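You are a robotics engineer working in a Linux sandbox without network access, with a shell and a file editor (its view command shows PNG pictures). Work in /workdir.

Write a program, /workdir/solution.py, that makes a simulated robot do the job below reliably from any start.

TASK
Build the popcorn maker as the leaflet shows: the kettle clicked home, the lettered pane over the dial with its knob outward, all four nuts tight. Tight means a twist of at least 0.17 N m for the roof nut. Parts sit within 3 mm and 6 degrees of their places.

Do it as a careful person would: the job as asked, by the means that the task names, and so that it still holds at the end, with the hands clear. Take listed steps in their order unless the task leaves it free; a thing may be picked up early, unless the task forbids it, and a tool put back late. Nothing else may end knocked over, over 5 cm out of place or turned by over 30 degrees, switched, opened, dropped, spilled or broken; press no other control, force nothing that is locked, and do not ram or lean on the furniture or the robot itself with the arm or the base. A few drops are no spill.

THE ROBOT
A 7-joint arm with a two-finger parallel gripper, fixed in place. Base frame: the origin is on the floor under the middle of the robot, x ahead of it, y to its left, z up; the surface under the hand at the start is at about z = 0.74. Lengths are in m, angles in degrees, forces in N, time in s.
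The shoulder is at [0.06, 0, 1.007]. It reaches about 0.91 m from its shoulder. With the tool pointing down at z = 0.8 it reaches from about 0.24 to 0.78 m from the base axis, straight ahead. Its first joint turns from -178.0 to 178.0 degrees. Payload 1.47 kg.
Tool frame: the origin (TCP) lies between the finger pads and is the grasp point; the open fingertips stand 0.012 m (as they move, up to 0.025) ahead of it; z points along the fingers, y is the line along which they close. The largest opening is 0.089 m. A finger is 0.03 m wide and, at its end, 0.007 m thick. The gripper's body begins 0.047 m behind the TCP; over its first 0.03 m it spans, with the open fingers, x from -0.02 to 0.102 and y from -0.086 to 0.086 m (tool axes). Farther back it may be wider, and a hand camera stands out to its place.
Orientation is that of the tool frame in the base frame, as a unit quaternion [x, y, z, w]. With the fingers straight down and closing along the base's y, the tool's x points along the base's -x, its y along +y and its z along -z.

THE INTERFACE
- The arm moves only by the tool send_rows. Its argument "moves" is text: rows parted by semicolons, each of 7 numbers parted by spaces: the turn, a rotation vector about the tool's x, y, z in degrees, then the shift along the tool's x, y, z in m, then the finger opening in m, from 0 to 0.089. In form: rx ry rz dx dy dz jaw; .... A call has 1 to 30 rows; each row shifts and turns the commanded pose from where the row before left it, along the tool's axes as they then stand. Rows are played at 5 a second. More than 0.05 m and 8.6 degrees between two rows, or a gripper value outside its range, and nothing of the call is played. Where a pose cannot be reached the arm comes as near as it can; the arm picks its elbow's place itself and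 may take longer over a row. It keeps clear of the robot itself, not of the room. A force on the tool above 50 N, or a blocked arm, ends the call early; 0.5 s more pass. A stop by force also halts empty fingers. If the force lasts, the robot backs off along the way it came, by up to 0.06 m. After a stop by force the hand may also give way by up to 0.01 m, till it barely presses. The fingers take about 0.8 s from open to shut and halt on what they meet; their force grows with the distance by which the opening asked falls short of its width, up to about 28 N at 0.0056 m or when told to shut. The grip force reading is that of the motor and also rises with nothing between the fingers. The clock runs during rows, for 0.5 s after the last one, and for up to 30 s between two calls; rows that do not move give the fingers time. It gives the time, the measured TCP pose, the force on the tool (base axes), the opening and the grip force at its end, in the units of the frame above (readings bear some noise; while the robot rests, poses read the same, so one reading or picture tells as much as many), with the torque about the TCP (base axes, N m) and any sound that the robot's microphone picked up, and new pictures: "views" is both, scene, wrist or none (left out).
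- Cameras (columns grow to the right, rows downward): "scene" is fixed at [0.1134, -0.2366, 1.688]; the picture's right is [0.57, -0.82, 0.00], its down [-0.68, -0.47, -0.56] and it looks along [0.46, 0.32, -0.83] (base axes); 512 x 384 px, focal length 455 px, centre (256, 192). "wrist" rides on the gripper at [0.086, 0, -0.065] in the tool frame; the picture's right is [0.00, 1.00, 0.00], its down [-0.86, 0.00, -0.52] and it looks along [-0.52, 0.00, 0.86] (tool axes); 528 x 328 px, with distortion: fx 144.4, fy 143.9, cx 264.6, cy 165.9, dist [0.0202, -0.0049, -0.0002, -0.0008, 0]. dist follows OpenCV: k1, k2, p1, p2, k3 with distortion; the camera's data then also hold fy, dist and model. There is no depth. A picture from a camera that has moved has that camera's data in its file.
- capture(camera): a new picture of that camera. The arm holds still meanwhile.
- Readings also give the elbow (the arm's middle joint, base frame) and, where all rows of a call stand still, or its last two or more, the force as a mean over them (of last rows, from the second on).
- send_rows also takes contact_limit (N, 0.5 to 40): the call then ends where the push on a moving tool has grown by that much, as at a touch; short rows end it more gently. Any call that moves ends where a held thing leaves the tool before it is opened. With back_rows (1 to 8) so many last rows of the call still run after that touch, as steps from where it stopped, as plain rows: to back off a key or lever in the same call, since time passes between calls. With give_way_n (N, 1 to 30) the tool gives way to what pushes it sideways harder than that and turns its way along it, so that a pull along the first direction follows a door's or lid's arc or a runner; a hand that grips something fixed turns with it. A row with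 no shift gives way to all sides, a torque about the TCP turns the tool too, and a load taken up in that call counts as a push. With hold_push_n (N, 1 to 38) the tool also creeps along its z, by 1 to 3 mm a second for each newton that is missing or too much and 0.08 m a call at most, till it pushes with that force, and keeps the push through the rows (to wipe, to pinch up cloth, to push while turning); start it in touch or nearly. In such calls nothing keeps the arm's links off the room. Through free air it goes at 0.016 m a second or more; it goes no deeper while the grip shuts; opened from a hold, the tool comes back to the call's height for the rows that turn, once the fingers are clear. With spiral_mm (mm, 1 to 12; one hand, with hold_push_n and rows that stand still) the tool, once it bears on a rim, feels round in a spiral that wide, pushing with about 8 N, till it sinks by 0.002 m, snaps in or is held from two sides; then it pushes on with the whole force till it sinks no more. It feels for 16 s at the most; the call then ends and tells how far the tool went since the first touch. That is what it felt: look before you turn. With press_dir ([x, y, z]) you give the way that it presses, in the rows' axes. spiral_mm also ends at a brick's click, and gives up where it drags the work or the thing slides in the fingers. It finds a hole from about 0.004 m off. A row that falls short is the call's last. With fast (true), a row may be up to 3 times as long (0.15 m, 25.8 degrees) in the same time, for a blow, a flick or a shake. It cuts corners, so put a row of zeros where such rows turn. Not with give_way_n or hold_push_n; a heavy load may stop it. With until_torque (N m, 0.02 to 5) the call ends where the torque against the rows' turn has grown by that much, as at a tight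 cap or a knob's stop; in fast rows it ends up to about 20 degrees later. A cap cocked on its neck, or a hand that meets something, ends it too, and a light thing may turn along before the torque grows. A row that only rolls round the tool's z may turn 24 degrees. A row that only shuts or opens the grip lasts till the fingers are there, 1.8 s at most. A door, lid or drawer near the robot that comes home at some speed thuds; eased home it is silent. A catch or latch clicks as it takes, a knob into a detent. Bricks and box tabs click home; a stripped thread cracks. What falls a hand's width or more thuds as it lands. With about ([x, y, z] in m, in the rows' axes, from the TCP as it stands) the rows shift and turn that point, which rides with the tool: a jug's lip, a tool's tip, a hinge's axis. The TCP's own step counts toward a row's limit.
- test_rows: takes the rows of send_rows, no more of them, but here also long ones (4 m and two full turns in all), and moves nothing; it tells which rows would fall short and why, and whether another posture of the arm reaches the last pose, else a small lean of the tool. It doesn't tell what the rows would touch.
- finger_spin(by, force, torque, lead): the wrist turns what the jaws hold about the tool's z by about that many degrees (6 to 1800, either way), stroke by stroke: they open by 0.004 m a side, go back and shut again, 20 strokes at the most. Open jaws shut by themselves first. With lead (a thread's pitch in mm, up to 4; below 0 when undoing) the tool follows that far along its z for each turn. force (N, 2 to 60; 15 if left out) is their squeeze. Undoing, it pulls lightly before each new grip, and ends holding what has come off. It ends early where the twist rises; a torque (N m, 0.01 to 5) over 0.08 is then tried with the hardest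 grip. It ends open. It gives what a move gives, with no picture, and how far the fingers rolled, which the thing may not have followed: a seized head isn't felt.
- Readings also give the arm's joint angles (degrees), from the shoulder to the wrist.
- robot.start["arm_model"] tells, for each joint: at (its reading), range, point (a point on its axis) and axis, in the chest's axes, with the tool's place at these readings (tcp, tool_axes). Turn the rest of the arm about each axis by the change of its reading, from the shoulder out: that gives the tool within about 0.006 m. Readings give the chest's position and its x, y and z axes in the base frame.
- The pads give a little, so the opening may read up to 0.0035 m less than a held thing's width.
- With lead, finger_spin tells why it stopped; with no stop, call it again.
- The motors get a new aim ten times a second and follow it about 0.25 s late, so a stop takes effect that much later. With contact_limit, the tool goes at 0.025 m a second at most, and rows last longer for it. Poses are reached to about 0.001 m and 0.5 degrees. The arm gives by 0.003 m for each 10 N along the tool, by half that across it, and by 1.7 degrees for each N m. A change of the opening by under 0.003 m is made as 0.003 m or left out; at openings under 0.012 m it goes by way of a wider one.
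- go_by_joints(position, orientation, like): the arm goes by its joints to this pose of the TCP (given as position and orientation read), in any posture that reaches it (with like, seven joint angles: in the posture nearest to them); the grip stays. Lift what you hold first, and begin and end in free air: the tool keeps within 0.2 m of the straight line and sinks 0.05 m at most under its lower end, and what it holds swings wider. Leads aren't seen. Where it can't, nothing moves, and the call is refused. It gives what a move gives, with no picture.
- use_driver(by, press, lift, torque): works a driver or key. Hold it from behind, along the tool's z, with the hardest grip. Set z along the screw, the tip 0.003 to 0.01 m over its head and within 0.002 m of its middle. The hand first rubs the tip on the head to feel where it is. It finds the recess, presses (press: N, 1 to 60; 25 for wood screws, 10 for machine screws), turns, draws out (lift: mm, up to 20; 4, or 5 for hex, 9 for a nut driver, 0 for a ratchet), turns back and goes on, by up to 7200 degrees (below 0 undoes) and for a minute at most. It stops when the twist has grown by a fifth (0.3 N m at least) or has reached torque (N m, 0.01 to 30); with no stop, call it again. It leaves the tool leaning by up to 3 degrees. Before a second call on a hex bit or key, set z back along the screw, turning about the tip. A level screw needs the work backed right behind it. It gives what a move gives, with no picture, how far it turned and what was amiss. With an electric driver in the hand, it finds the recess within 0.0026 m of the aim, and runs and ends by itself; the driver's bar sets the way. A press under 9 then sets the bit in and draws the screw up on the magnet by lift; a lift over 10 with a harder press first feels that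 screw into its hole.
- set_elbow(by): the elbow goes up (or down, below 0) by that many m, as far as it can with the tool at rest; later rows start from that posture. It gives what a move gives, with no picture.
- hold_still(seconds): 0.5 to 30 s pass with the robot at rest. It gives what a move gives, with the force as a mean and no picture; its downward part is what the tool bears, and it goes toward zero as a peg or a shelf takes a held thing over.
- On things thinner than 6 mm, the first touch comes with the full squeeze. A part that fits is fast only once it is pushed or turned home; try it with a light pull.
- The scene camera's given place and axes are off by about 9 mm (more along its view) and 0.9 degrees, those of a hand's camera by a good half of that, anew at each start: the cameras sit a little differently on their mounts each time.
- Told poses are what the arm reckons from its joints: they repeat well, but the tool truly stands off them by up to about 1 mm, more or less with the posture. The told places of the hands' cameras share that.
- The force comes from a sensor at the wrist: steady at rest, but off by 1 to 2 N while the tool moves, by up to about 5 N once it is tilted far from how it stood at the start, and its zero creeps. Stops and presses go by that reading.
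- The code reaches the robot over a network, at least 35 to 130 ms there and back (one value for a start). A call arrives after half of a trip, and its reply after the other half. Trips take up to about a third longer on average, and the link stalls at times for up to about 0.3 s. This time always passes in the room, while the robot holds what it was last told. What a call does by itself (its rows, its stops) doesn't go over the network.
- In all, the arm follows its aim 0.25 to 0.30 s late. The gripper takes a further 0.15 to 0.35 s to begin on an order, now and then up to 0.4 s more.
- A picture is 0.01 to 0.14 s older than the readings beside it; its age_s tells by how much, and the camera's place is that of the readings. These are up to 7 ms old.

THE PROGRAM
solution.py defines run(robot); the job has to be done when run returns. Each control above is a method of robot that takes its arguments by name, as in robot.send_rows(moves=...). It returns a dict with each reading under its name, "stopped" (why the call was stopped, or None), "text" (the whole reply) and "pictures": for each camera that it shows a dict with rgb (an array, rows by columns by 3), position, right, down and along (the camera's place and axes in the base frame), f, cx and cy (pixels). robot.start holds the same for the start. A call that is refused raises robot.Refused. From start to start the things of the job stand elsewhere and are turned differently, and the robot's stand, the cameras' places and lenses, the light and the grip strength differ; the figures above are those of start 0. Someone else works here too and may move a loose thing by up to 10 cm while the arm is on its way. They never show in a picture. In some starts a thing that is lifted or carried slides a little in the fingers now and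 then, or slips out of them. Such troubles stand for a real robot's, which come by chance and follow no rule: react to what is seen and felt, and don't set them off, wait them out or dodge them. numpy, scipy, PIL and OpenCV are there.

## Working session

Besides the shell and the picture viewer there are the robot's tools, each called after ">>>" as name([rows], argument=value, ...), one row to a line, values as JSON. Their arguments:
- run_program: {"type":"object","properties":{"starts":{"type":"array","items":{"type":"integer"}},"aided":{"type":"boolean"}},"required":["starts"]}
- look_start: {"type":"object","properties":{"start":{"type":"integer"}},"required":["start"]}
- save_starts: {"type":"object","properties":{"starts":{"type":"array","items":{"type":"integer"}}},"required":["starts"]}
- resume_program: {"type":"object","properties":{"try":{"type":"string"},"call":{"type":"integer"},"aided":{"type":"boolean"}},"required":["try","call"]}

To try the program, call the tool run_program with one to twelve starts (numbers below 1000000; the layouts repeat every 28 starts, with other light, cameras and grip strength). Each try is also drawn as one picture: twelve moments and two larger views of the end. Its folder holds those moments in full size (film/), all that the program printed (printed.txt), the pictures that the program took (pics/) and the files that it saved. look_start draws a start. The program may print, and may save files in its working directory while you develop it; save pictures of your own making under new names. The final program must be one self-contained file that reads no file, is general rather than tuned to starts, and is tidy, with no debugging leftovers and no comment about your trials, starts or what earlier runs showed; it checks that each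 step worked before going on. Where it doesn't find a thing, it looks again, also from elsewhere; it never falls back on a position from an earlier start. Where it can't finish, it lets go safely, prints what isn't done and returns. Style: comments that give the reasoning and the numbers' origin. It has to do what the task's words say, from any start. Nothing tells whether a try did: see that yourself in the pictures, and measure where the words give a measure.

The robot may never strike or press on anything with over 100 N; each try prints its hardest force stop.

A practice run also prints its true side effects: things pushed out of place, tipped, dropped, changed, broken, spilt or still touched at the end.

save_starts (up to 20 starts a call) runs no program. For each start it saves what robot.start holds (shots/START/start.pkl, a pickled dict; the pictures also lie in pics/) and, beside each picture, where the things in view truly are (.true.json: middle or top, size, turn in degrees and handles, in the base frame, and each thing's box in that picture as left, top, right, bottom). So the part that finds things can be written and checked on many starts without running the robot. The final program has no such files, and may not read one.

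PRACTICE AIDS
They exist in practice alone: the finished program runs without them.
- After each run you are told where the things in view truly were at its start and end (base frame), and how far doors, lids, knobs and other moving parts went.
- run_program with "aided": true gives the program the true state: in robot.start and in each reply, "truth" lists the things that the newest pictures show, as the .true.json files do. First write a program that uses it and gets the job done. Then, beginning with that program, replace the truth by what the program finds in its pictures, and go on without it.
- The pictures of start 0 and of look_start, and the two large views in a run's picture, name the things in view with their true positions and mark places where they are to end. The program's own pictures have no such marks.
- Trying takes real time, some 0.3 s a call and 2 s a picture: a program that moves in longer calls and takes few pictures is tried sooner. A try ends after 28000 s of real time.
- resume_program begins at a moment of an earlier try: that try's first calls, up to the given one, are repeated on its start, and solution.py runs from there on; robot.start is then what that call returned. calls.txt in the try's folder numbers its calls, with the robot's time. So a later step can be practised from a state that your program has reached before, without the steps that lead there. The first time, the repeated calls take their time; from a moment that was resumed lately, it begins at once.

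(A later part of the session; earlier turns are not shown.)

```bash
cd /workdir && cat dev/p1_head.py dev/p2_arm.py
```

```text
"""Builds the popcorn maker in the order of its leaflet.

The hand camera is calibrated on the maker's base. Every part is then found, measured by
fitting its known edges to close pictures, gripped, measured again in the fingers, felt into
its place, and checked there.

Lengths are in m, angles in degrees, forces in N. The sizes of the parts and of the hand were
measured in calibrated pictures; the other figures of the robot come from its description.
"""
import itertools

import cv2
import numpy as np
from scipy import ndimage
from scipy.spatial.transform import Rotation

#<dev
import json as _json, os as _os, time as _time
cv2.setNumThreads(1)
np.set_printoptions(precision=4, suppress=True, linewidth=200)
_DEV = {'t': 0.0, 'n': 0, 'pic': 0, 'call': 0, 'on': True}
_KEYS = {'time','position','orientation','ft_force','ft_torque','finger_gap','gripper_force','joint angles','elbow','chest position','chest axes','stopped','text','pictures','truth','taken','mean force',"joints allow a turn about the tool's z of"}
def log(*a):
    line = ' '.join(f'{x:.4f}' if isinstance(x, float) else str(x) for x in a)
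    if not _DEV['on']:
        print(line); return
    with open('log.txt', 'a') as f:
        f.write(f"[{_DEV['t']:.0f}s c{_DEV['call']} p{_DEV['pic']}] {line}\n")
def dbg(name, view, E, size=300, pad=14):
    if len(E) == 0 or _DEV.get('nodbg'): return
    uv = view.project(E[:, :3]); lo, hi = uv.min(0) - pad, uv.max(0) + pad
    c = (lo + hi) / 2; s = size / min(500, (hi - lo).max())
    M = np.array([[s, 0, size / 2 - s * c[0]], [0, s, size / 2 - s * c[1]]])
    im = cv2.warpAffine(np.ascontiguousarray(view.rgb[..., ::-1]).astype(np.uint8), M, (size, size), flags=cv2.INTER_CUBIC)
    for p in uv @ M[:, :2].T + M[:, 2]:
        if abs(p).max() < 2000: cv2.circle(im, (int(p[0] * 8), int(p[1] * 8)), 6, (0, 255, 0), -1, cv2.LINE_AA, 3)
    _DEV['n'] += 1
    cv2.putText(im, f"{_DEV['n']} p{getattr(view,'number',0)} {name}", (2, 12), 0, 0.42, (255, 0, 255), 1, cv2.LINE_AA)
    if _DEV['on']: cv2.imwrite(f"dbg_{_DEV['n']:03d}.jpg", im)
    else: _DEV.setdefault('ims', []).append(im)
#>dev

# ---------------------------------------------------------------------------- geometry

X, Y, Z = np.eye(3)
DOWN = np.diag([1.0, -1.0, -1.0])  # fingers down, the camera on the side away from the robot


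class Failed(Exception):
    """A step did not work."""


def turn(vector):
    """The rotation matrix of a rotation vector in degrees."""
    return cv2.Rodrigues(np.radians(np.asarray(vector, float)))[0]


def rotvec(matrix):
    return Rotation.from_matrix(matrix).as_rotvec(degrees=True)


def unit(vector):
    return vector / max(np.linalg.norm(vector), 1e-12)


def level(heading):
    """The level unit vector that points along a heading."""
    return np.array([np.cos(np.radians(heading)), np.sin(np.radians(heading)), 0.0])


def heading_of(vector):
    return np.degrees(np.arctan2(vector[1], vector[0]))


def wrap(angle, period=360.0):
    return (angle + period / 2) % period - period / 2


def tipping(axis):
    """The shortest rotation, as a vector, that takes the vertical to this axis."""
    return unit(np.cross(Z, axis)) * np.degrees(np.arccos(np.clip(axis[2], -1, 1)))


def flat_distance(a, b):
    return np.linalg.norm((np.asarray(a) - b)[..., :2], axis=-1)


class Pose:
    """A position p and a rotation matrix R; a @ b chains two poses."""

    def __init__(self, p=(0, 0, 0), R=None):
        self.p = np.array(p, float)
        self.R = np.eye(3) if R is None else R

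    def __matmul__(self, other):
        return Pose(self(other.p), self.R @ other.R)

    def __call__(self, points):
        return np.asarray(points, float) @ self.R.T + self.p

    def __add__(self, shift):
        return Pose(self.p + shift, self.R)

    def inverse(self):
        return Pose(-self.p @ self.R, self.R.T)

    def at_height(self, z):
        return self + (z - self.p[2]) * Z

    @property
    def yaw(self):
        return heading_of(self.R[:, 0])

    @property
    def tilt(self):
        return np.degrees(np.arccos(np.clip(self.R[2, 2], -1, 1)))
    #<dev
    def __repr__(self):
        return f'<{self.p[0]:.4f} {self.p[1]:.4f} {self.p[2]:.4f} yaw {self.yaw:.1f} tilt {self.tilt:.1f}>'
    #>dev


def upright(p, yaw=0.0):
    return Pose(p, turn(yaw * Z))


def hand_axes(heading, lean=0.0):
    """Tool axes with the camera toward `heading`; a lean above 0 swings the fingers that way."""
    return turn(heading * Z) @ turn(-lean * Y) @ DOWN


# ---------------------------------------------------------------------------- the arm

SHOULDER = np.array([0.06, 0.0, 1.007])
CAMERA = Pose((0.086, 0.0, -0.065), turn(-31.15 * Y) @ turn(90 * Z))  # in the tool frame
OPEN = 0.089


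def tip_length(gap):
    """How far the fingertips stand ahead of the TCP: they swing on links 0.055 m long."""
    return np.sqrt(0.055 ** 2 - (gap / 2 - 0.009) ** 2) - 0.030


def hand_boxes(gap):
    """Boxes round the hand and wrist in the tool frame, as [box, low or high corner, axis]."""
    tip, half = tip_length(gap), gap / 2
    boxes = [((-0.021, -0.048, -0.077), (0.021, 0.048, -0.047)),  # front of the body
             ((-0.037, -0.050, -0.150), (0.037, 0.050, -0.077)),  # body
             ((-0.048, -0.048, -0.270), (0.048, 0.048, -0.150)),  # wrist
             ((0.069, -0.015, -0.095), (0.103, 0.015, -0.049)),   # camera
             ((0.030, -0.005, -0.125), (0.075, 0.005, -0.075)),   # its stalk
             ((-0.062, -0.018, -0.125), (-0.025, 0.018, -0.081))]  # housing opposite it
    finger = [((-0.015, half, tip - 0.026), (0.015, half + 0.007, tip)),
              ((-0.016, half, tip - 0.060), (0.016, half + 0.016, tip - 0.026)),
              ((-0.016, half / 2, -0.060), (0.016, half + 0.032, tip - 0.046)),
              ((-0.012, 0.030, -0.095), (0.012, 0.058 + 0.32 * gap, -0.045))]
    boxes += finger + [((a[0], -b[1], a[2]), (b[0], -a[1], b[2])) for a, b in finger]
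    return np.array(boxes)


def corners(box):
    return np.array(list(itertools.product(*np.transpose(box))))


def wrist_state(tool):
    """With the elbow on top: the spare reach at a tool pose, and the last two joints' angles.

    From the arm's model: upper arm 0.298 m, forearm 0.351 m with its axis 12.75 degrees below
    that line, and the wrist's centre 0.247 m behind the TCP and 0.076 m aside.
    """
    along = tool.R[:, 2]
    flange = tool.p - SHOULDER - 0.247 * along
    forearm = unit(flange)
    for _ in range(3):
        aside = unit(forearm - (forearm @ along) * along)
        wrist = flange - 0.076 * aside
        length = np.linalg.norm(wrist)
        bend = np.arccos(min(1, (length ** 2 + 0.351 ** 2 - 0.298 ** 2) / (2 * length * 0.351)))
        pitch = np.arcsin(wrist[2] / length) - bend - np.radians(12.75)
        forearm = np.cos(pitch) * unit(wrist * (1, 1, 0)) + np.sin(pitch) * Z
    return (0.649 - length, np.degrees(np.arccos(np.clip(forearm @ along, -1, 1))),
            np.degrees(np.arctan2(-aside @ tool.R[:, 1], aside @ tool.R[:, 0])))


def reachable(tool):
    """Neither stretched nor folded flat, the wrist bent, and clear of its stops at 175."""
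    spare, bend, roll = wrist_state(tool)
    folded = bend < 15 or tool.R[:, 2] @ level(heading_of(tool.p)) > 0.3 and spare > 0.36
    return 0.008 < spare < 0.48 and abs(roll) < 150 and not folded


def between(a, b, step, turn_step=8.0):
    """Poses on a straight line from a to b; the hand never rolls through its joint's stop."""
    def split(tool):
        tip = tipping(-tool.R[:, 2])
        roll = heading_of((turn(-tip) @ tool.R)[:, 0])
        azimuth = heading_of(tool.p)
        return tip, azimuth + wrap(roll - azimuth)

    (tip_a, roll_a), (tip_b, roll_b) = split(a), split(b)
    angle = np.hypot(np.linalg.norm(tip_b - tip_a), roll_b - roll_a) * 1.05
    count = max(1, int(np.ceil(max(np.linalg.norm(b.p - a.p) / step, angle / turn_step))))
    return [Pose(a.p + s * (b.p - a.p),
                 turn(tip_a + s * (tip_b - tip_a)) @ hand_axes(roll_a + s * (roll_b - roll_a)))
            for s in np.arange(1, count + 1) / count]


class Arm:
    """Moves the tool by poses in the base frame.

    Rows add to the robot's own aim, which it does not report. `aim` is our reckoning of it.
    """

    def __init__(self, robot):
        self.robot = robot
        self.jaw = min(OPEN, robot.start["finger_gap"])
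        self.loaded = False  # whether the fingers are meant to be holding something
        self.sounds = []
        self._read(robot.start)
        self._resync()

    def _read(self, reply):
        self.reply = reply
        self.tool = Pose(reply["position"], Rotation.from_quat(reply["orientation"]).as_matrix())
        self.gap = reply["finger_gap"]
        self.force = np.array(reply["ft_force"])
        self.stopped = reply["stopped"]
        self.sounds.append(str(reply.get("heard")))
        _DEV['t'] = reply['time']  #dev

    def _resync(self):
        self.aim, self.arrivals = self.tool, 1

    def call(self, name, **arguments):
        """Calls a control that leaves the robot's aim where the tool ends."""
        _DEV['call'] += 1  #dev
        self._read(getattr(self.robot, name)(**arguments))
        log(name, {k: v for k, v in arguments.items() if k != 'moves'}, self.tool, 'gap', self.gap, 'F', self.force, '|', self.stopped and self.stopped[:90], '|', ' / '.join(l for l in self.reply['text'].split('\n') if l.split(':')[0] not in ('time', 'position', 'orientation', 'ft_force', 'finger_gap', 'gripper_force', 'joint angles', 'elbow', 'chest position', 'chest axes', 'stopped') and not l.startswith(('joints allow','stopped in'))))  #dev
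        self._resync()
        return self.reply

    def play(self, poses, **options):
        """Sends one row for each pose. True if all of them were played."""
        for first in range(0, len(poses), 30):
            rows = []
            for pose in poses[first:first + 30]:
                move = self.aim.inverse() @ pose
                rows.append(" ".join(f"{v:.5f}" for v in (*rotvec(move.R), *move.p, self.jaw)))
                self.aim = pose
            _DEV['call'] += 1  #dev
            self._read(self.robot.send_rows(moves="; ".join(rows), **options))
            if 'hold_push_n' in options or 'give_way_n' in options or self.stopped or set(self.reply) - _KEYS: log('  rows', len(rows), options, 'off', np.round((self.tool.p - self.aim.p) * 1e3, 1), self.tool, 'gap', self.gap, 'F', self.force, '|', self.stopped and self.stopped[:90], '|', ' / '.join(l for l in self.reply['text'].split('\n') if l.split(':')[0] not in ('time', 'position', 'orientation', 'ft_force', 'finger_gap', 'gripper_force', 'joint angles', 'elbow', 'chest position', 'chest axes', 'stopped') and not l.startswith(('joints allow','stopped in'))))  #dev
            if self.stopped or "hold_push_n" in options or "give_way_n" in options:
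                self._resync()
            if self.stopped:
                if self.loaded and "left the tool" in self.stopped:
                    raise Failed("a part slipped out of the fingers")
                return False
        return True

    def push(self, target, step=0.002, **options):
        """A straight move that may meet something. True if it was not stopped."""
        return self.play(between(self.aim, target, step), **options)

    def go(self, *targets, step=0.045, rest=0):
        """Straight moves through free air, checked at the end."""
        for _ in range(3):
            poses = []
            for target in targets:
                poses += between(poses[-1] if poses else self.aim, target, step)
            if not self.play(poses + poses[-1:] * rest):
                if "left the tool" in self.stopped:
                    continue  # empty fingers have only come off something that they touched
                raise Failed(f"a move was stopped: {self.stopped}")
            miss = self.tool.p - self.aim.p
            twist = rotvec(self.tool.R @ self.aim.R.T)
            if np.linalg.norm(miss) < 0.004 and np.linalg.norm(twist) < 1.5:
                # The joints move in steps of about 1.5 mm at the tool, so each arrival is a
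                # noisy reading of the robot's aim: average them.
                self.arrivals = min(self.arrivals + 1, 8)
                self.aim = Pose(self.aim.p + miss / self.arrivals,
                                turn(twist / self.arrivals) @ self.aim.R)
                return
            log('  missed', targets[-1], miss, twist, self.reply['joint angles'])  #dev
            self._resync()
            targets = targets[-1:]
        raise Failed("the arm does not reach a pose")

    def settle(self, target, tolerance=0.0003, point=(0, 0, 0), tries=6):
        """Goes to a pose until a point that rides with the tool is sideways within tolerance.

        A slightly different height puts the joints on other steps, and so gives a new chance.
        """
        nudge = np.zeros(3)
        for attempt in range(tries):
            self.go(target + nudge, step=0.015)
            miss = (self.tool(point) - target(point)) * (1, 1, 0)
            if np.linalg.norm(miss) < tolerance * (1 + attempt / 6):
                break
            nudge = 0.5 * nudge * (1, 1, 0) - 0.6 * miss + 0.0007 * ((attempt + 1) % 3) * Z
        log('  settle', attempt, np.round(miss * 1e3, 2))  #dev

    def grip(self, opening):
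        self.jaw = opening
        self.play([self.aim] * 3)
        log('  grip', opening, '->', self.gap, self.reply['gripper_force'], self.force)  #dev

    def untwist(self, tool):
        """Goes to a pose high in free air, in the plain posture with the elbow on top."""
        _, bend, roll = wrist_state(tool)
        like = [heading_of(tool.p - SHOULDER), -10, 0, 120, 0, bend, roll]
        self.call("go_by_joints", position=tool.p.tolist(),
                  orientation=Rotation.from_matrix(tool.R).as_quat().tolist(),
                  like=[float(angle) for angle in like])

    def raise_elbow(self):
        """The elbow drifts aside over many moves, and would take the wrist to its stops."""
        if abs(self.reply["joint angles"][2]) > 12:
            log('  elbow', self.reply['joint angles'])  #dev
            self.call("set_elbow", by=0.3)
            log('  elbow', self.reply['joint angles'])  #dev
```

```bash
cd /workdir && cat dev/p3_vision.py dev/p4_parts.py
```

```text
# ---------------------------------------------------------------------------- pictures

def colour(rgb, name):
    """How surely pixels have a colour, by the logs of red over green and blue over green.

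    These measure about 0.3 and -1.2 on brass, 1.3 and -0.4 on red paint, -0.05 and 0 on the
    mat, 0.3 and -0.5 on wood, and 0.1 and -0.25 on the pale deck and on paper. Light and
    camera shift them by up to 0.07; shade hardly does.
    """
    logs = np.log(rgb.clip(0) + 4)
    red, blue = logs[..., 0] - logs[..., 1], logs[..., 2] - logs[..., 1]

    def over(value, limit, blur=0.1):
        return np.clip(0.5 + (value - limit) / blur, 0, 1)

    if name == "brass":
        # Wood in deep shade is as yellow as bright brass, but dark brass is yellower still.
        return over(-blue, np.interp(rgb[..., 1], (50, 150), (1.2, 0.72)), 0.2) * over(-red, -0.9)
    if name == "red":
        return over(red, 0.75, 0.3)
    if name == "mat":
        return over(blue - red, -0.15)
    return over(red - blue, 0.1) * over(blue - red, -0.58) * over(logs[..., 1], 4.4, 0.3)


def grain(rgb):
    """Edges as complex numbers: twice the angle across the edge, and a strength up to 1."""
    logs = np.log(rgb.clip(0) + 16)
    slope = cv2.Sobel(logs, -1, 0, 1, scale=1 / 8) + 1j * cv2.Sobel(logs, -1, 1, 0, scale=1 / 8)
    # The wood's own grain changes the logs by up to 0.04 a pixel.
    return (slope ** 2).mean(2) / ((np.abs(slope) ** 2).mean(2) + 0.06 ** 2)


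class View:
    """One picture of the hand camera, with its place corrected by the mount's error."""

    def __init__(self, picture, tcp, gap, mount):
        self.rgb = picture["rgb"].astype(np.float32)
        self.focal = np.array([picture["f"], picture["fy"]])
        self.centre = np.array([picture["cx"], picture["cy"]])
        self.distortion = np.array(picture["dist"], float)
        u, _, vt = np.linalg.svd(np.transpose([picture[k] for k in ("right", "down", "along")]))
        # The camera's axes are told more finely than the tool's, so take those from the
        # picture; the place comes from the arm, so that eye and hand share one frame.
        self.tool = Pose(tcp, u @ vt @ CAMERA.R.T)
        self.told = self.tool @ CAMERA
        self.gap = gap
        self.mount_at(mount)
        self.mask_hand()
        slopes = grain(self.rgb)
        self.grain = np.stack([slopes.real, slopes.imag], -1).astype(np.float32)

    def mount_at(self, mount):
        self.camera = self.told @ Pose(mount[:3], turn(mount[3:]))
        return self

    def mask_hand(self):
        """Marks in `free` the pixels that the hand itself does not cover."""
        self.free = np.zeros(self.rgb.shape[:2], np.uint8)
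        self.free[3:-3, 3:-3] = 1
        boxes = hand_boxes(self.gap)
        for box in (boxes[0], *boxes[6:]):
            self.hide(self.tool(corners(box + [[-0.0015], [0.0015]])))
        self.free[285:] = 0  # from this row on there is only the gripper's body

    def hide(self, points):
        hull = cv2.convexHull(np.round(self.project(points)).astype(np.int32))
        cv2.fillConvexPoly(self.free, hull, 0)

    def project(self, points):
        seen = (np.asarray(points, float) - self.camera.p) @ self.camera.R
        depth = np.maximum(seen[..., 2], 1e-3)
        x, y = seen[..., 0] / depth, seen[..., 1] / depth
        k1, k2, p1, p2, _ = self.distortion
        r = np.minimum(x * x + y * y, 5.0)  # the lens model holds only within the picture
        k = 1 + k1 * r + k2 * r * r
        x, y = np.clip(x, -9, 9), np.clip(y, -9, 9)
        bent = [x * k + 2 * p1 * x * y + p2 * (r + 2 * x * x),
                y * k + 2 * p2 * x * y + p1 * (r + 2 * y * y)]
        return self.centre + self.focal * np.stack(bent, -1)

    def sample(self, pixels, image=None, how=cv2.INTER_CUBIC):
        pixels = np.atleast_2d(pixels).astype(np.float32)
        grid = pixels if pixels.ndim == 3 else pixels[None]
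        values = cv2.remap(self.rgb if image is None else image, grid, None, how)
        return values if pixels.ndim == 3 else values[0]

    def shows(self, pixels):
        return self.sample(pixels, self.free, cv2.INTER_NEAREST) > 0


# An edge is an array of samples: place (3), direction (3), and a sign. Seen with the edge
# running ahead, the sign is 1 if its left is the brighter side, -1 if its right is, else 0.

def line(a, b, count, sign=0):
    a, b = np.array(a, float), np.array(b, float)
    along = (np.arange(count)[:, None] + 0.5) / count
    return np.hstack([a + along * (b - a), np.tile([*unit(b - a), sign], (count, 1))])


def ring(radius, z, count, sign=0, span=(0.0, 360.0)):
    t = np.radians(span[0] + (np.arange(count) + 0.5) / count * (span[1] - span[0]))
    c, s, one = np.cos(t), np.sin(t), np.ones(count)
    return np.stack([radius * c, radius * s, z * one, -s, c, 0 * one, sign * one], 1)


def placed(edges, pose):
    return np.hstack([pose(edges[:, :3]), edges[:, 3:6] @ pose.R.T, edges[:, 6:]])


QUARTERS = [upright((0, 0, 0), yaw) for yaw in (0, 90, 180, 270)]


def fourfold(*edges):
    return np.vstack([placed(np.vstack(edges), quarter) for quarter in QUARTERS])


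def square(half, z, count, sign=0, corner=0.0):
    return fourfold(line((half, corner - half, z), (half, half - corner, z), count, sign))


def shifted(edges, x, y):
    return edges + (x, y, 0, 0, 0, 0, 0)


def cylinder(radius, low, high, eye, count, sign=0, flank=3):
    """The outline of an upright cylinder as seen from `eye`."""
    toward, away = heading_of(eye), np.hypot(*eye[:2])
    if away < 1.3 * radius:
        return ring(radius, high if eye[2] > low else low, count, sign)
    half = np.degrees(np.arccos(radius / away))
    near, far = (low, high) if eye[2] > low else (high, low)
    left, right = radius * level(toward + half), radius * level(toward - half)
    if eye[2] <= low:
        sign = -sign
    return np.vstack([ring(radius, near, count // 2, sign, (toward - half, toward + half)),
                      line(left + near * Z, left + far * Z, flank, sign),
                      ring(radius, far, count // 2, sign, (toward + half, toward + 360 - half)),
                      line(right + far * Z, right + near * Z, flank, sign)])


def in_picture(view, edges):
    """The samples' pixels, and the unit normals there that point to the edge's left."""
    pixels = view.project(edges[:, :3])
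    ahead = view.project(edges[:, :3] + 1e-4 * edges[:, 3:6]) - pixels
    ahead /= np.linalg.norm(ahead, axis=1, keepdims=True) + 1e-12
    return pixels, np.stack([ahead[:, 1], -ahead[:, 0]], 1)


def find_edges(view, edges, reach):
    """For each sample, the best colour step within `reach` pixels across it, and its weight."""
    pixels, normals = in_picture(view, edges)
    offsets = np.arange(-reach - 1, reach + 1.01, 0.25)
    profile = view.sample(pixels[:, None] + offsets[None, :, None] * normals[:, None])
    change, offsets = profile[:, 4:] - profile[:, :-4], offsets[2:-2]
    slope = np.linalg.norm(change, axis=2)
    peaks = np.zeros(slope.shape, bool)
    peaks[:, 2:-2] = (slope[:, 2:-2] >= slope[:, 1:-3]) & (slope[:, 2:-2] > slope[:, 3:-1])
    peaks &= change.sum(2) * edges[:, 6:] >= 0
    best = np.argmax(peaks * np.sqrt(slope) * np.exp(-0.5 * (offsets / reach) ** 2), 1)
    best, each = np.clip(best, 2, len(offsets) - 3), np.arange(len(edges))
    before, top, after = (slope[each, best + k] for k in (-2, 0, 2))
    vertex = 0.25 * np.clip((before - after) / np.minimum(before - 2 * top + after, -1e-6), -2, 2)
    found = pixels + (offsets[best] + vertex)[:, None] * normals
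    # Grain alone gives steps of about 3 grey levels a pixel; 15 is a clear edge.
    weight = np.clip((top - 3) / 12, 0, 1) * peaks.any(1)
    shown = view.shows(pixels)
    return found, normals, weight * shown, shown


def fit_edges(model, sigma, reaches):
    """Fits parameters, 0 at first and likely within `sigma`, so that edges match pictures.

    model(x, fresh) gives [(view, edges)]; it may pick other samples only when `fresh`.
    Returns x and the share of the visible samples that lie on an edge.
    """
    sigma = np.asarray(sigma, float)
    free = np.flatnonzero(sigma)
    x = np.zeros(len(sigma))
    for reach in reaches:
        matches = [find_edges(view, edges, reach) for view, edges in model(x, True)]
        weight, shown = (np.concatenate([match[k] for match in matches]) for k in (2, 3))

        def misses(x):
            return np.concatenate([((view.project(edges[:, :3]) - match[0]) * match[1]).sum(1)
                                   for (view, edges), match in zip(model(x, False), matches)])

        miss = misses(x)
        slopes = np.stack([(misses(x + 1e-3 * sigma * np.eye(len(x))[k]) - miss) * 1e3
                           for k in free], 1)
        step = np.zeros(len(free))
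        for _ in range(6):
            # Samples far off count for little; the others are good to about 0.4 pixels.
            w = weight / (1 + ((miss + slopes @ step) / (0.3 * reach)) ** 2) ** 2 / 0.4 ** 2
            step = -np.linalg.solve(slopes.T @ (slopes * w[:, None]) + np.eye(len(free)),
                                    slopes.T @ (w * miss) + x[free] / sigma[free])
        x[free] += step * sigma[free]
    agree = (np.abs(misses(x)) < 0.7) & (weight > 0.2)
    return x, agree.sum() / max(shown.sum(), 0.3 * len(shown))


def likeness(views, outline, pose, shifts=((0, 0, 0),)):
    """The mean strength of the pictures' edges along an outline, for each shift of its pose."""
    total = count = 0
    for view in views:
        edges = placed(outline(pose.inverse()(view.camera.p)), pose)
        across = (in_picture(view, edges)[1] @ (1j, 1)) ** 2
        pixels = view.project(edges[:, :3] + np.array(shifts)[:, None])
        seen, shown = view.sample(pixels, view.grain, cv2.INTER_LINEAR), view.shows(pixels)
        total += ((seen[..., 0] * across.real + seen[..., 1] * across.imag) * shown).mean(1)
        count += shown.mean(1)
    return total / np.maximum(count, 0.4 * len(views))


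def overlap(views, pieces, pose, name):
    """How well the shadow of some convex pieces covers a patch of one colour, from 0 to 1."""
    both = either = 1e-6
    for view in views:
        hulls = [view.project(pose(piece)) for piece in pieces]
        low, high = np.vstack(hulls).min(0), np.vstack(hulls).max(0)
        cell = (high - low).max() / 32
        corner = (low + high) / 2 - 24 * cell
        shadow = np.zeros((48, 48), np.uint8)
        for hull in hulls:
            points = np.round((hull - corner) / cell * 16).astype(np.int32)
            cv2.fillConvexPoly(shadow, cv2.convexHull(points), 1, shift=4)
        pixels = corner + cell * np.dstack(np.meshgrid(np.arange(48), np.arange(48)))
        patch, shown = colour(view.sample(pixels), name), view.shows(pixels)
        both += (patch * shadow)[shown].sum()
        either += np.maximum(patch, shadow)[shown].sum()
    return both / either


def moved(pose, x, about):
    """The pose shifted by x[:3] and turned by x[3:6] in the frame `about`."""
    return about @ Pose(x[:3], turn(x[3:6])) @ about.inverse() @ pose


def fit_pose(views, outline, pose, sigma, reaches=(3, 2, 1.5, 1.2), about=None):
    """Refines a thing's pose. outline(eye) gives its edges as seen from there, in its frame."""
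    about = about or Pose(pose.p)
    samples = []

    def model(x, fresh):
        now = moved(pose, x, about)
        if fresh:
            samples[:] = [outline(now.inverse()(view.camera.p)) for view in views]
        return [(view, placed(edges, now)) for view, edges in zip(views, samples)]

    x, quality = fit_edges(model, sigma, reaches)
    return moved(pose, x, about), quality


# ---------------------------------------------------------------------------- the parts
# Each part's frame has its origin under its middle, and z up; the base's is on its deck.

TABLE, MAT = 0.740, 0.748
DECK = 0.050        # the deck's height over the mat
ROD = 0.065         # the rods stand this far from the base's middle along both of its axes
ROD_TOP = 0.133     # over the deck


def base_outline(eye):
    return np.vstack([square(0.0823, 0, 16, 1, 0.008),
                      fourfold(shifted(square(0.0102, 0, 3, -1, 0.002), ROD, ROD))])


def catcher_outline(eye):
    return np.vstack([square(0.0502, 0.024, 10, 1, 0.008), ring(0.0201, 0.003, 24)])


def kettle_outline(eye):
    return np.vstack([ring(0.0279, 0.048, 32), ring(0.0248, 0.048, 24),
                      cylinder(0.028, 0, 0.048, eye, 16)])


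def lid_outline(eye):
    return np.vstack([ring(0.029, 0.010, 32), cylinder(0.0078, 0.012, 0.023, eye, 16, 0, 2)])


def stirrer_outline(eye):
    edges = [cylinder(0.007, 0.006, 0.032, eye, 12, 0, 5)]
    if eye[2] > 0.040:
        edges += [ring(0.0068, 0.032, 12), ring(0.003, 0.032, 10, -1)]
    side = 0.001 * np.sign(eye[1])
    for end in (-1, 1):
        edges += [line((0.009 * end, y, z), (0.022 * end, y, z), 4)
                  for y, z in ((-side, 0.008), (side, 0.001))]
    return np.vstack(edges)


def nut_outline(eye):
    edges = [cylinder(0.0124, 0.004, 0.018, eye, 24, 0, 5)]
    if eye[2] > 0.030:
        edges += [ring(0.0124, 0.018, 16), ring(0.003, 0.018, 12, -1)]
    elif eye[2] < -0.010:
        edges += [ring(0.0124, 0.004, 16), ring(0.003, 0, 8, -1), cylinder(0.0065, 0, 0.004, eye, 12, 0, 1)]
    else:
        edges.append(cylinder(0.0065, 0, 0.003, eye, 12, 0, 2))
    return np.vstack(edges)


def post_top(z):
    half, slot, floor = 0.010, 0.0019, 0.0061
    return np.vstack([ring(0.0032, z, 12, -1),
                      fourfold(line((half, -half + 0.001, z), (half, -slot - 0.001, z), 3),
                               line((half, slot + 0.001, z), (half, half - 0.001, z), 3),
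                               line((half, -slot, z), (floor, -slot, z), 1),
                               line((floor, -slot, z), (floor, slot, z), 1),
                               line((floor, slot, z), (half, slot, z), 1))])


def post_outline(eye):
    edges = [post_top(0.124)] if eye[2] > 0.124 else []
    for quarter in QUARTERS:
        x, y, _ = quarter.inverse()(eye)
        if x > 0.010:
            edges.append(placed(line((0.01, -0.009, 0), (0.01, 0.009, 0), 6), quarter))
        if (x > 0.010) != (y > 0.010):
            edges.append(placed(line((0.01, 0.01, 0), (0.01, 0.01, 0.124), 14), quarter))
    return np.vstack(edges)


def roof_outline(eye):
    return np.vstack([square(0.0818, 0.0055, 12, 0, 0.008), square(0.0421, 0.0055, 10, 1, 0.003),
                      fourfold(shifted(ring(0.0034, 0.0055, 8), ROD, ROD))])


def band(low, high, eye):
    """The outline of a pane's coloured band; the pane lies in its frame's x-z plane."""
    side = 1.0 if eye[1] > 0 else -1.0
    near, far, end = 0.0017 * side, -0.0017 * side, 0.050
    edges = [line((-end, far, high), (end, far, high), 16),
             line((-end, near, low if abs(eye[1]) > 0.008 else high),
                  (end, near, low if abs(eye[1]) > 0.008 else high), 16)]
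    for x in (-end, end):
        edges.append(line((x, far, high), (x, near, high), 2))
        if abs(eye[1]) > 0.008:
            edges.append(line((x, near, low), (x, near, high), 4))
    return np.vstack(edges)


def pane_outline(eye):
    return band(0.107, 0.119, eye)


def hatch_outline(eye):
    return band(0.089, 0.119, eye)


def rack_outline(eye):
    return np.vstack([line((-0.066, y, 0.013), (0.066, y, 0.013), 20) for y in (-0.007, 0.007)]
                     + [line((x, -0.006, 0.013), (x, 0.006, 0.013), 6) for x in (-0.066, 0.066)])


def spread(low, high, step=0.005):
    return np.linspace(low, high, int(np.ceil((high - low) / step)) + 1)


def tube(radius, low, high):
    count = max(1, int(radius / 0.0008))
    return np.vstack([ring(radius, z, count)[:, :3] for z in spread(low, high)])


def block(half_x, half_y, low, high, step=0.005):
    axes = spread(-half_x, half_x, step), spread(-half_y, half_y, step), spread(low, high, step)
    return np.stack(np.meshgrid(*axes), -1).reshape(-1, 3)


def around(points):
    return np.vstack([quarter(points) for quarter in QUARTERS])


class Grip:
    """A way to hold a part: the tool's pose in the part's frame, and the width it grips."""

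    def __init__(self, spot, width, depth, yaw, lean):
        """The pads close on `spot`, with the fingertips `depth` beyond it."""
        axes = hand_axes(yaw, lean)
        self.tool = Pose(spot - (tip_length(width) - depth) * axes[:, 2], axes)
        self.spot, self.width = np.array(spot), width


ROUND, SQUARE, FLAT = range(0, 360, 15), range(0, 360, 90), (0, 180)
LEANS = (0, 12, 24, 36)


def grips_on(height, width, depth, yaws, leans=LEANS):
    return [Grip(height * Z, width, depth, yaw, lean) for yaw in yaws for lean in leans]


class Sort:
    """What like parts share.

    outline(eye): their edges. body: points that fill them. grips: for fitting them;
    rough_grips: only for moving them about. yaws: turns that leave them the same in their
    place. symmetry: the period and step in which yaws are tried in pictures. tumbles: the
    tilts at which they also come to rest. stroke: how far they slide into their place.
    """

    def __init__(self, name, outline, body, grips=(), rough_grips=(), yaws=ROUND,
                 symmetry=(1, 1), tumbles=(), stroke=0.0):
        self.name, self.outline, self.pieces, self.body = name, outline, body, np.vstack(body)
        self.grips, self.all_grips = grips, [*grips, *rough_grips]
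        self.yaws, self.symmetry, self.tumbles, self.stroke = yaws, symmetry, tumbles, stroke
        low, high = self.body.min(0), self.body.max(0)
        self.middle, self.radius, self.height = (low + high) / 2, high[0], high[2]


BASE = Sort("base", base_outline,
            [block(0.082, 0.082, -DECK, 0, 0.012), tube(0.020, 0, 0.028),
             around(tube(0.002, 0, ROD_TOP) + (ROD, ROD, 0))],
            grips_on(0.016, 0.040, 0.008, SQUARE, (0, 12)), symmetry=(90, 3))
CATCHER = Sort("catcher", catcher_outline,
               [block(0.05, 0.05, 0, 0.003, 0.01), around(block(0.05, 0, 0, 0.024) + 0.0485 * Y)],
               [Grip(quarter((along, 0.0485, 0.016)), 0.003, 0.008, quarter.yaw + yaw, lean)
                for quarter in QUARTERS for along in (-0.015, 0.015)
                for yaw in FLAT for lean in (0, 12)],
               yaws=SQUARE, symmetry=(90, 5), stroke=0.028)
KETTLE = Sort("kettle", kettle_outline, [tube(0.028, 0, 0.048), tube(0.025, 0.02, 0.048)],
              grips_on(0.036, 0.056, 0.008, ROUND, (0, 12)),
              grips_on(0.034, 0.056, 0.006, ROUND, (24, 36, 48)), stroke=0.010)
# Only upright fingers fit into the kettle with the stirrer.
STIRRER = Sort("stirrer", stirrer_outline, [tube(0.007, 0, 0.032), block(0.0225, 0.001, 0, 0.008)],
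               grips_on(0.027, 0.014, 0.006, ROUND, [0]),
               grips_on(0.025, 0.014, 0.004, ROUND, (-12, 12, 24)),
               symmetry=(180, 15), tumbles=[90], stroke=0.026)
LID = Sort("lid", lid_outline,
           [tube(radius, 0.010, 0.010) for radius in (0.013, 0.018, 0.023, 0.029)]
           + [tube(0.024, 0, 0.005), tube(0.008, 0.010, 0.023)],
           grips_on(0.018, 0.016, 0.0055, ROUND, [0]),
           grips_on(0.018, 0.016, 0.003, ROUND, [12]) + grips_on(0.018, 0.016, 0.0005, ROUND, [24]),
           stroke=0.008)
POST = Sort("post", post_outline, [block(0.01, 0.01, 0, 0.124, 0.007)],
            grips_on(0.112, 0.020, 0.010, SQUARE), yaws=SQUARE, symmetry=(90, 10),
            stroke=ROD_TOP + 0.004)
RACK = Sort("rack", rack_outline, [block(0.066, 0.007, 0, 0.013, 0.007)], symmetry=(180, 4))
PANE_BODY = block(0.0585, 0, 0, 0.119, 0.007)
PANE_GRIPS = grips_on(0.109, 0.003, 0.010, FLAT, LEANS + (48,))
PANE = Sort("side pane", pane_outline, [PANE_BODY], PANE_GRIPS, yaws=FLAT, stroke=0.120)
HATCH = Sort("lettered pane", hatch_outline, [PANE_BODY], PANE_GRIPS, yaws=[0], stroke=0.120)
ROOF = Sort("roof", roof_outline,
            [block(0.082, 0.082, 0, 0.0055, 0.01), tube(0.016, 0.017, 0.017),
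             tube(0.010, 0.02, 0.038)],
            grips_on(0.031, 0.020, 0.007, ROUND, [0])
            + grips_on(0.031, 0.020, 0.005, ROUND, (12, 24)),
            yaws=SQUARE, symmetry=(90, 3), stroke=0.013)
# A nut on its side is stood up with fingers that lean one way to take it and the other way to
# set it down, or else first turned round with upright fingers.
NUT = Sort("nut", nut_outline, [tube(0.0125, 0.004, 0.018), tube(0.0065, 0, 0.004)],
           grips_on(0.012, 0.025, 0.006, ROUND, [0]),
           grips_on(0.012, 0.025, 0.001, (90, 270), (-35, 55))
           + grips_on(0.012, 0.025, 0.003, ROUND, (-20, 20))
           + grips_on(0.011, 0.025, 0.008, (90, 270), (-90, 90)),
           tumbles=(38, 90), stroke=0.008)


SMALL = (NUT, STIRRER)  # both of brass, and alike from afar
PANES = (PANE, HATCH)


class Part:
    def __init__(self, sort, pose):
        self.sort, self.pose, self.built = sort, pose, False

    def points(self):
        return self.pose(self.sort.body)

    def middle(self):
        return self.pose(self.sort.middle)
```

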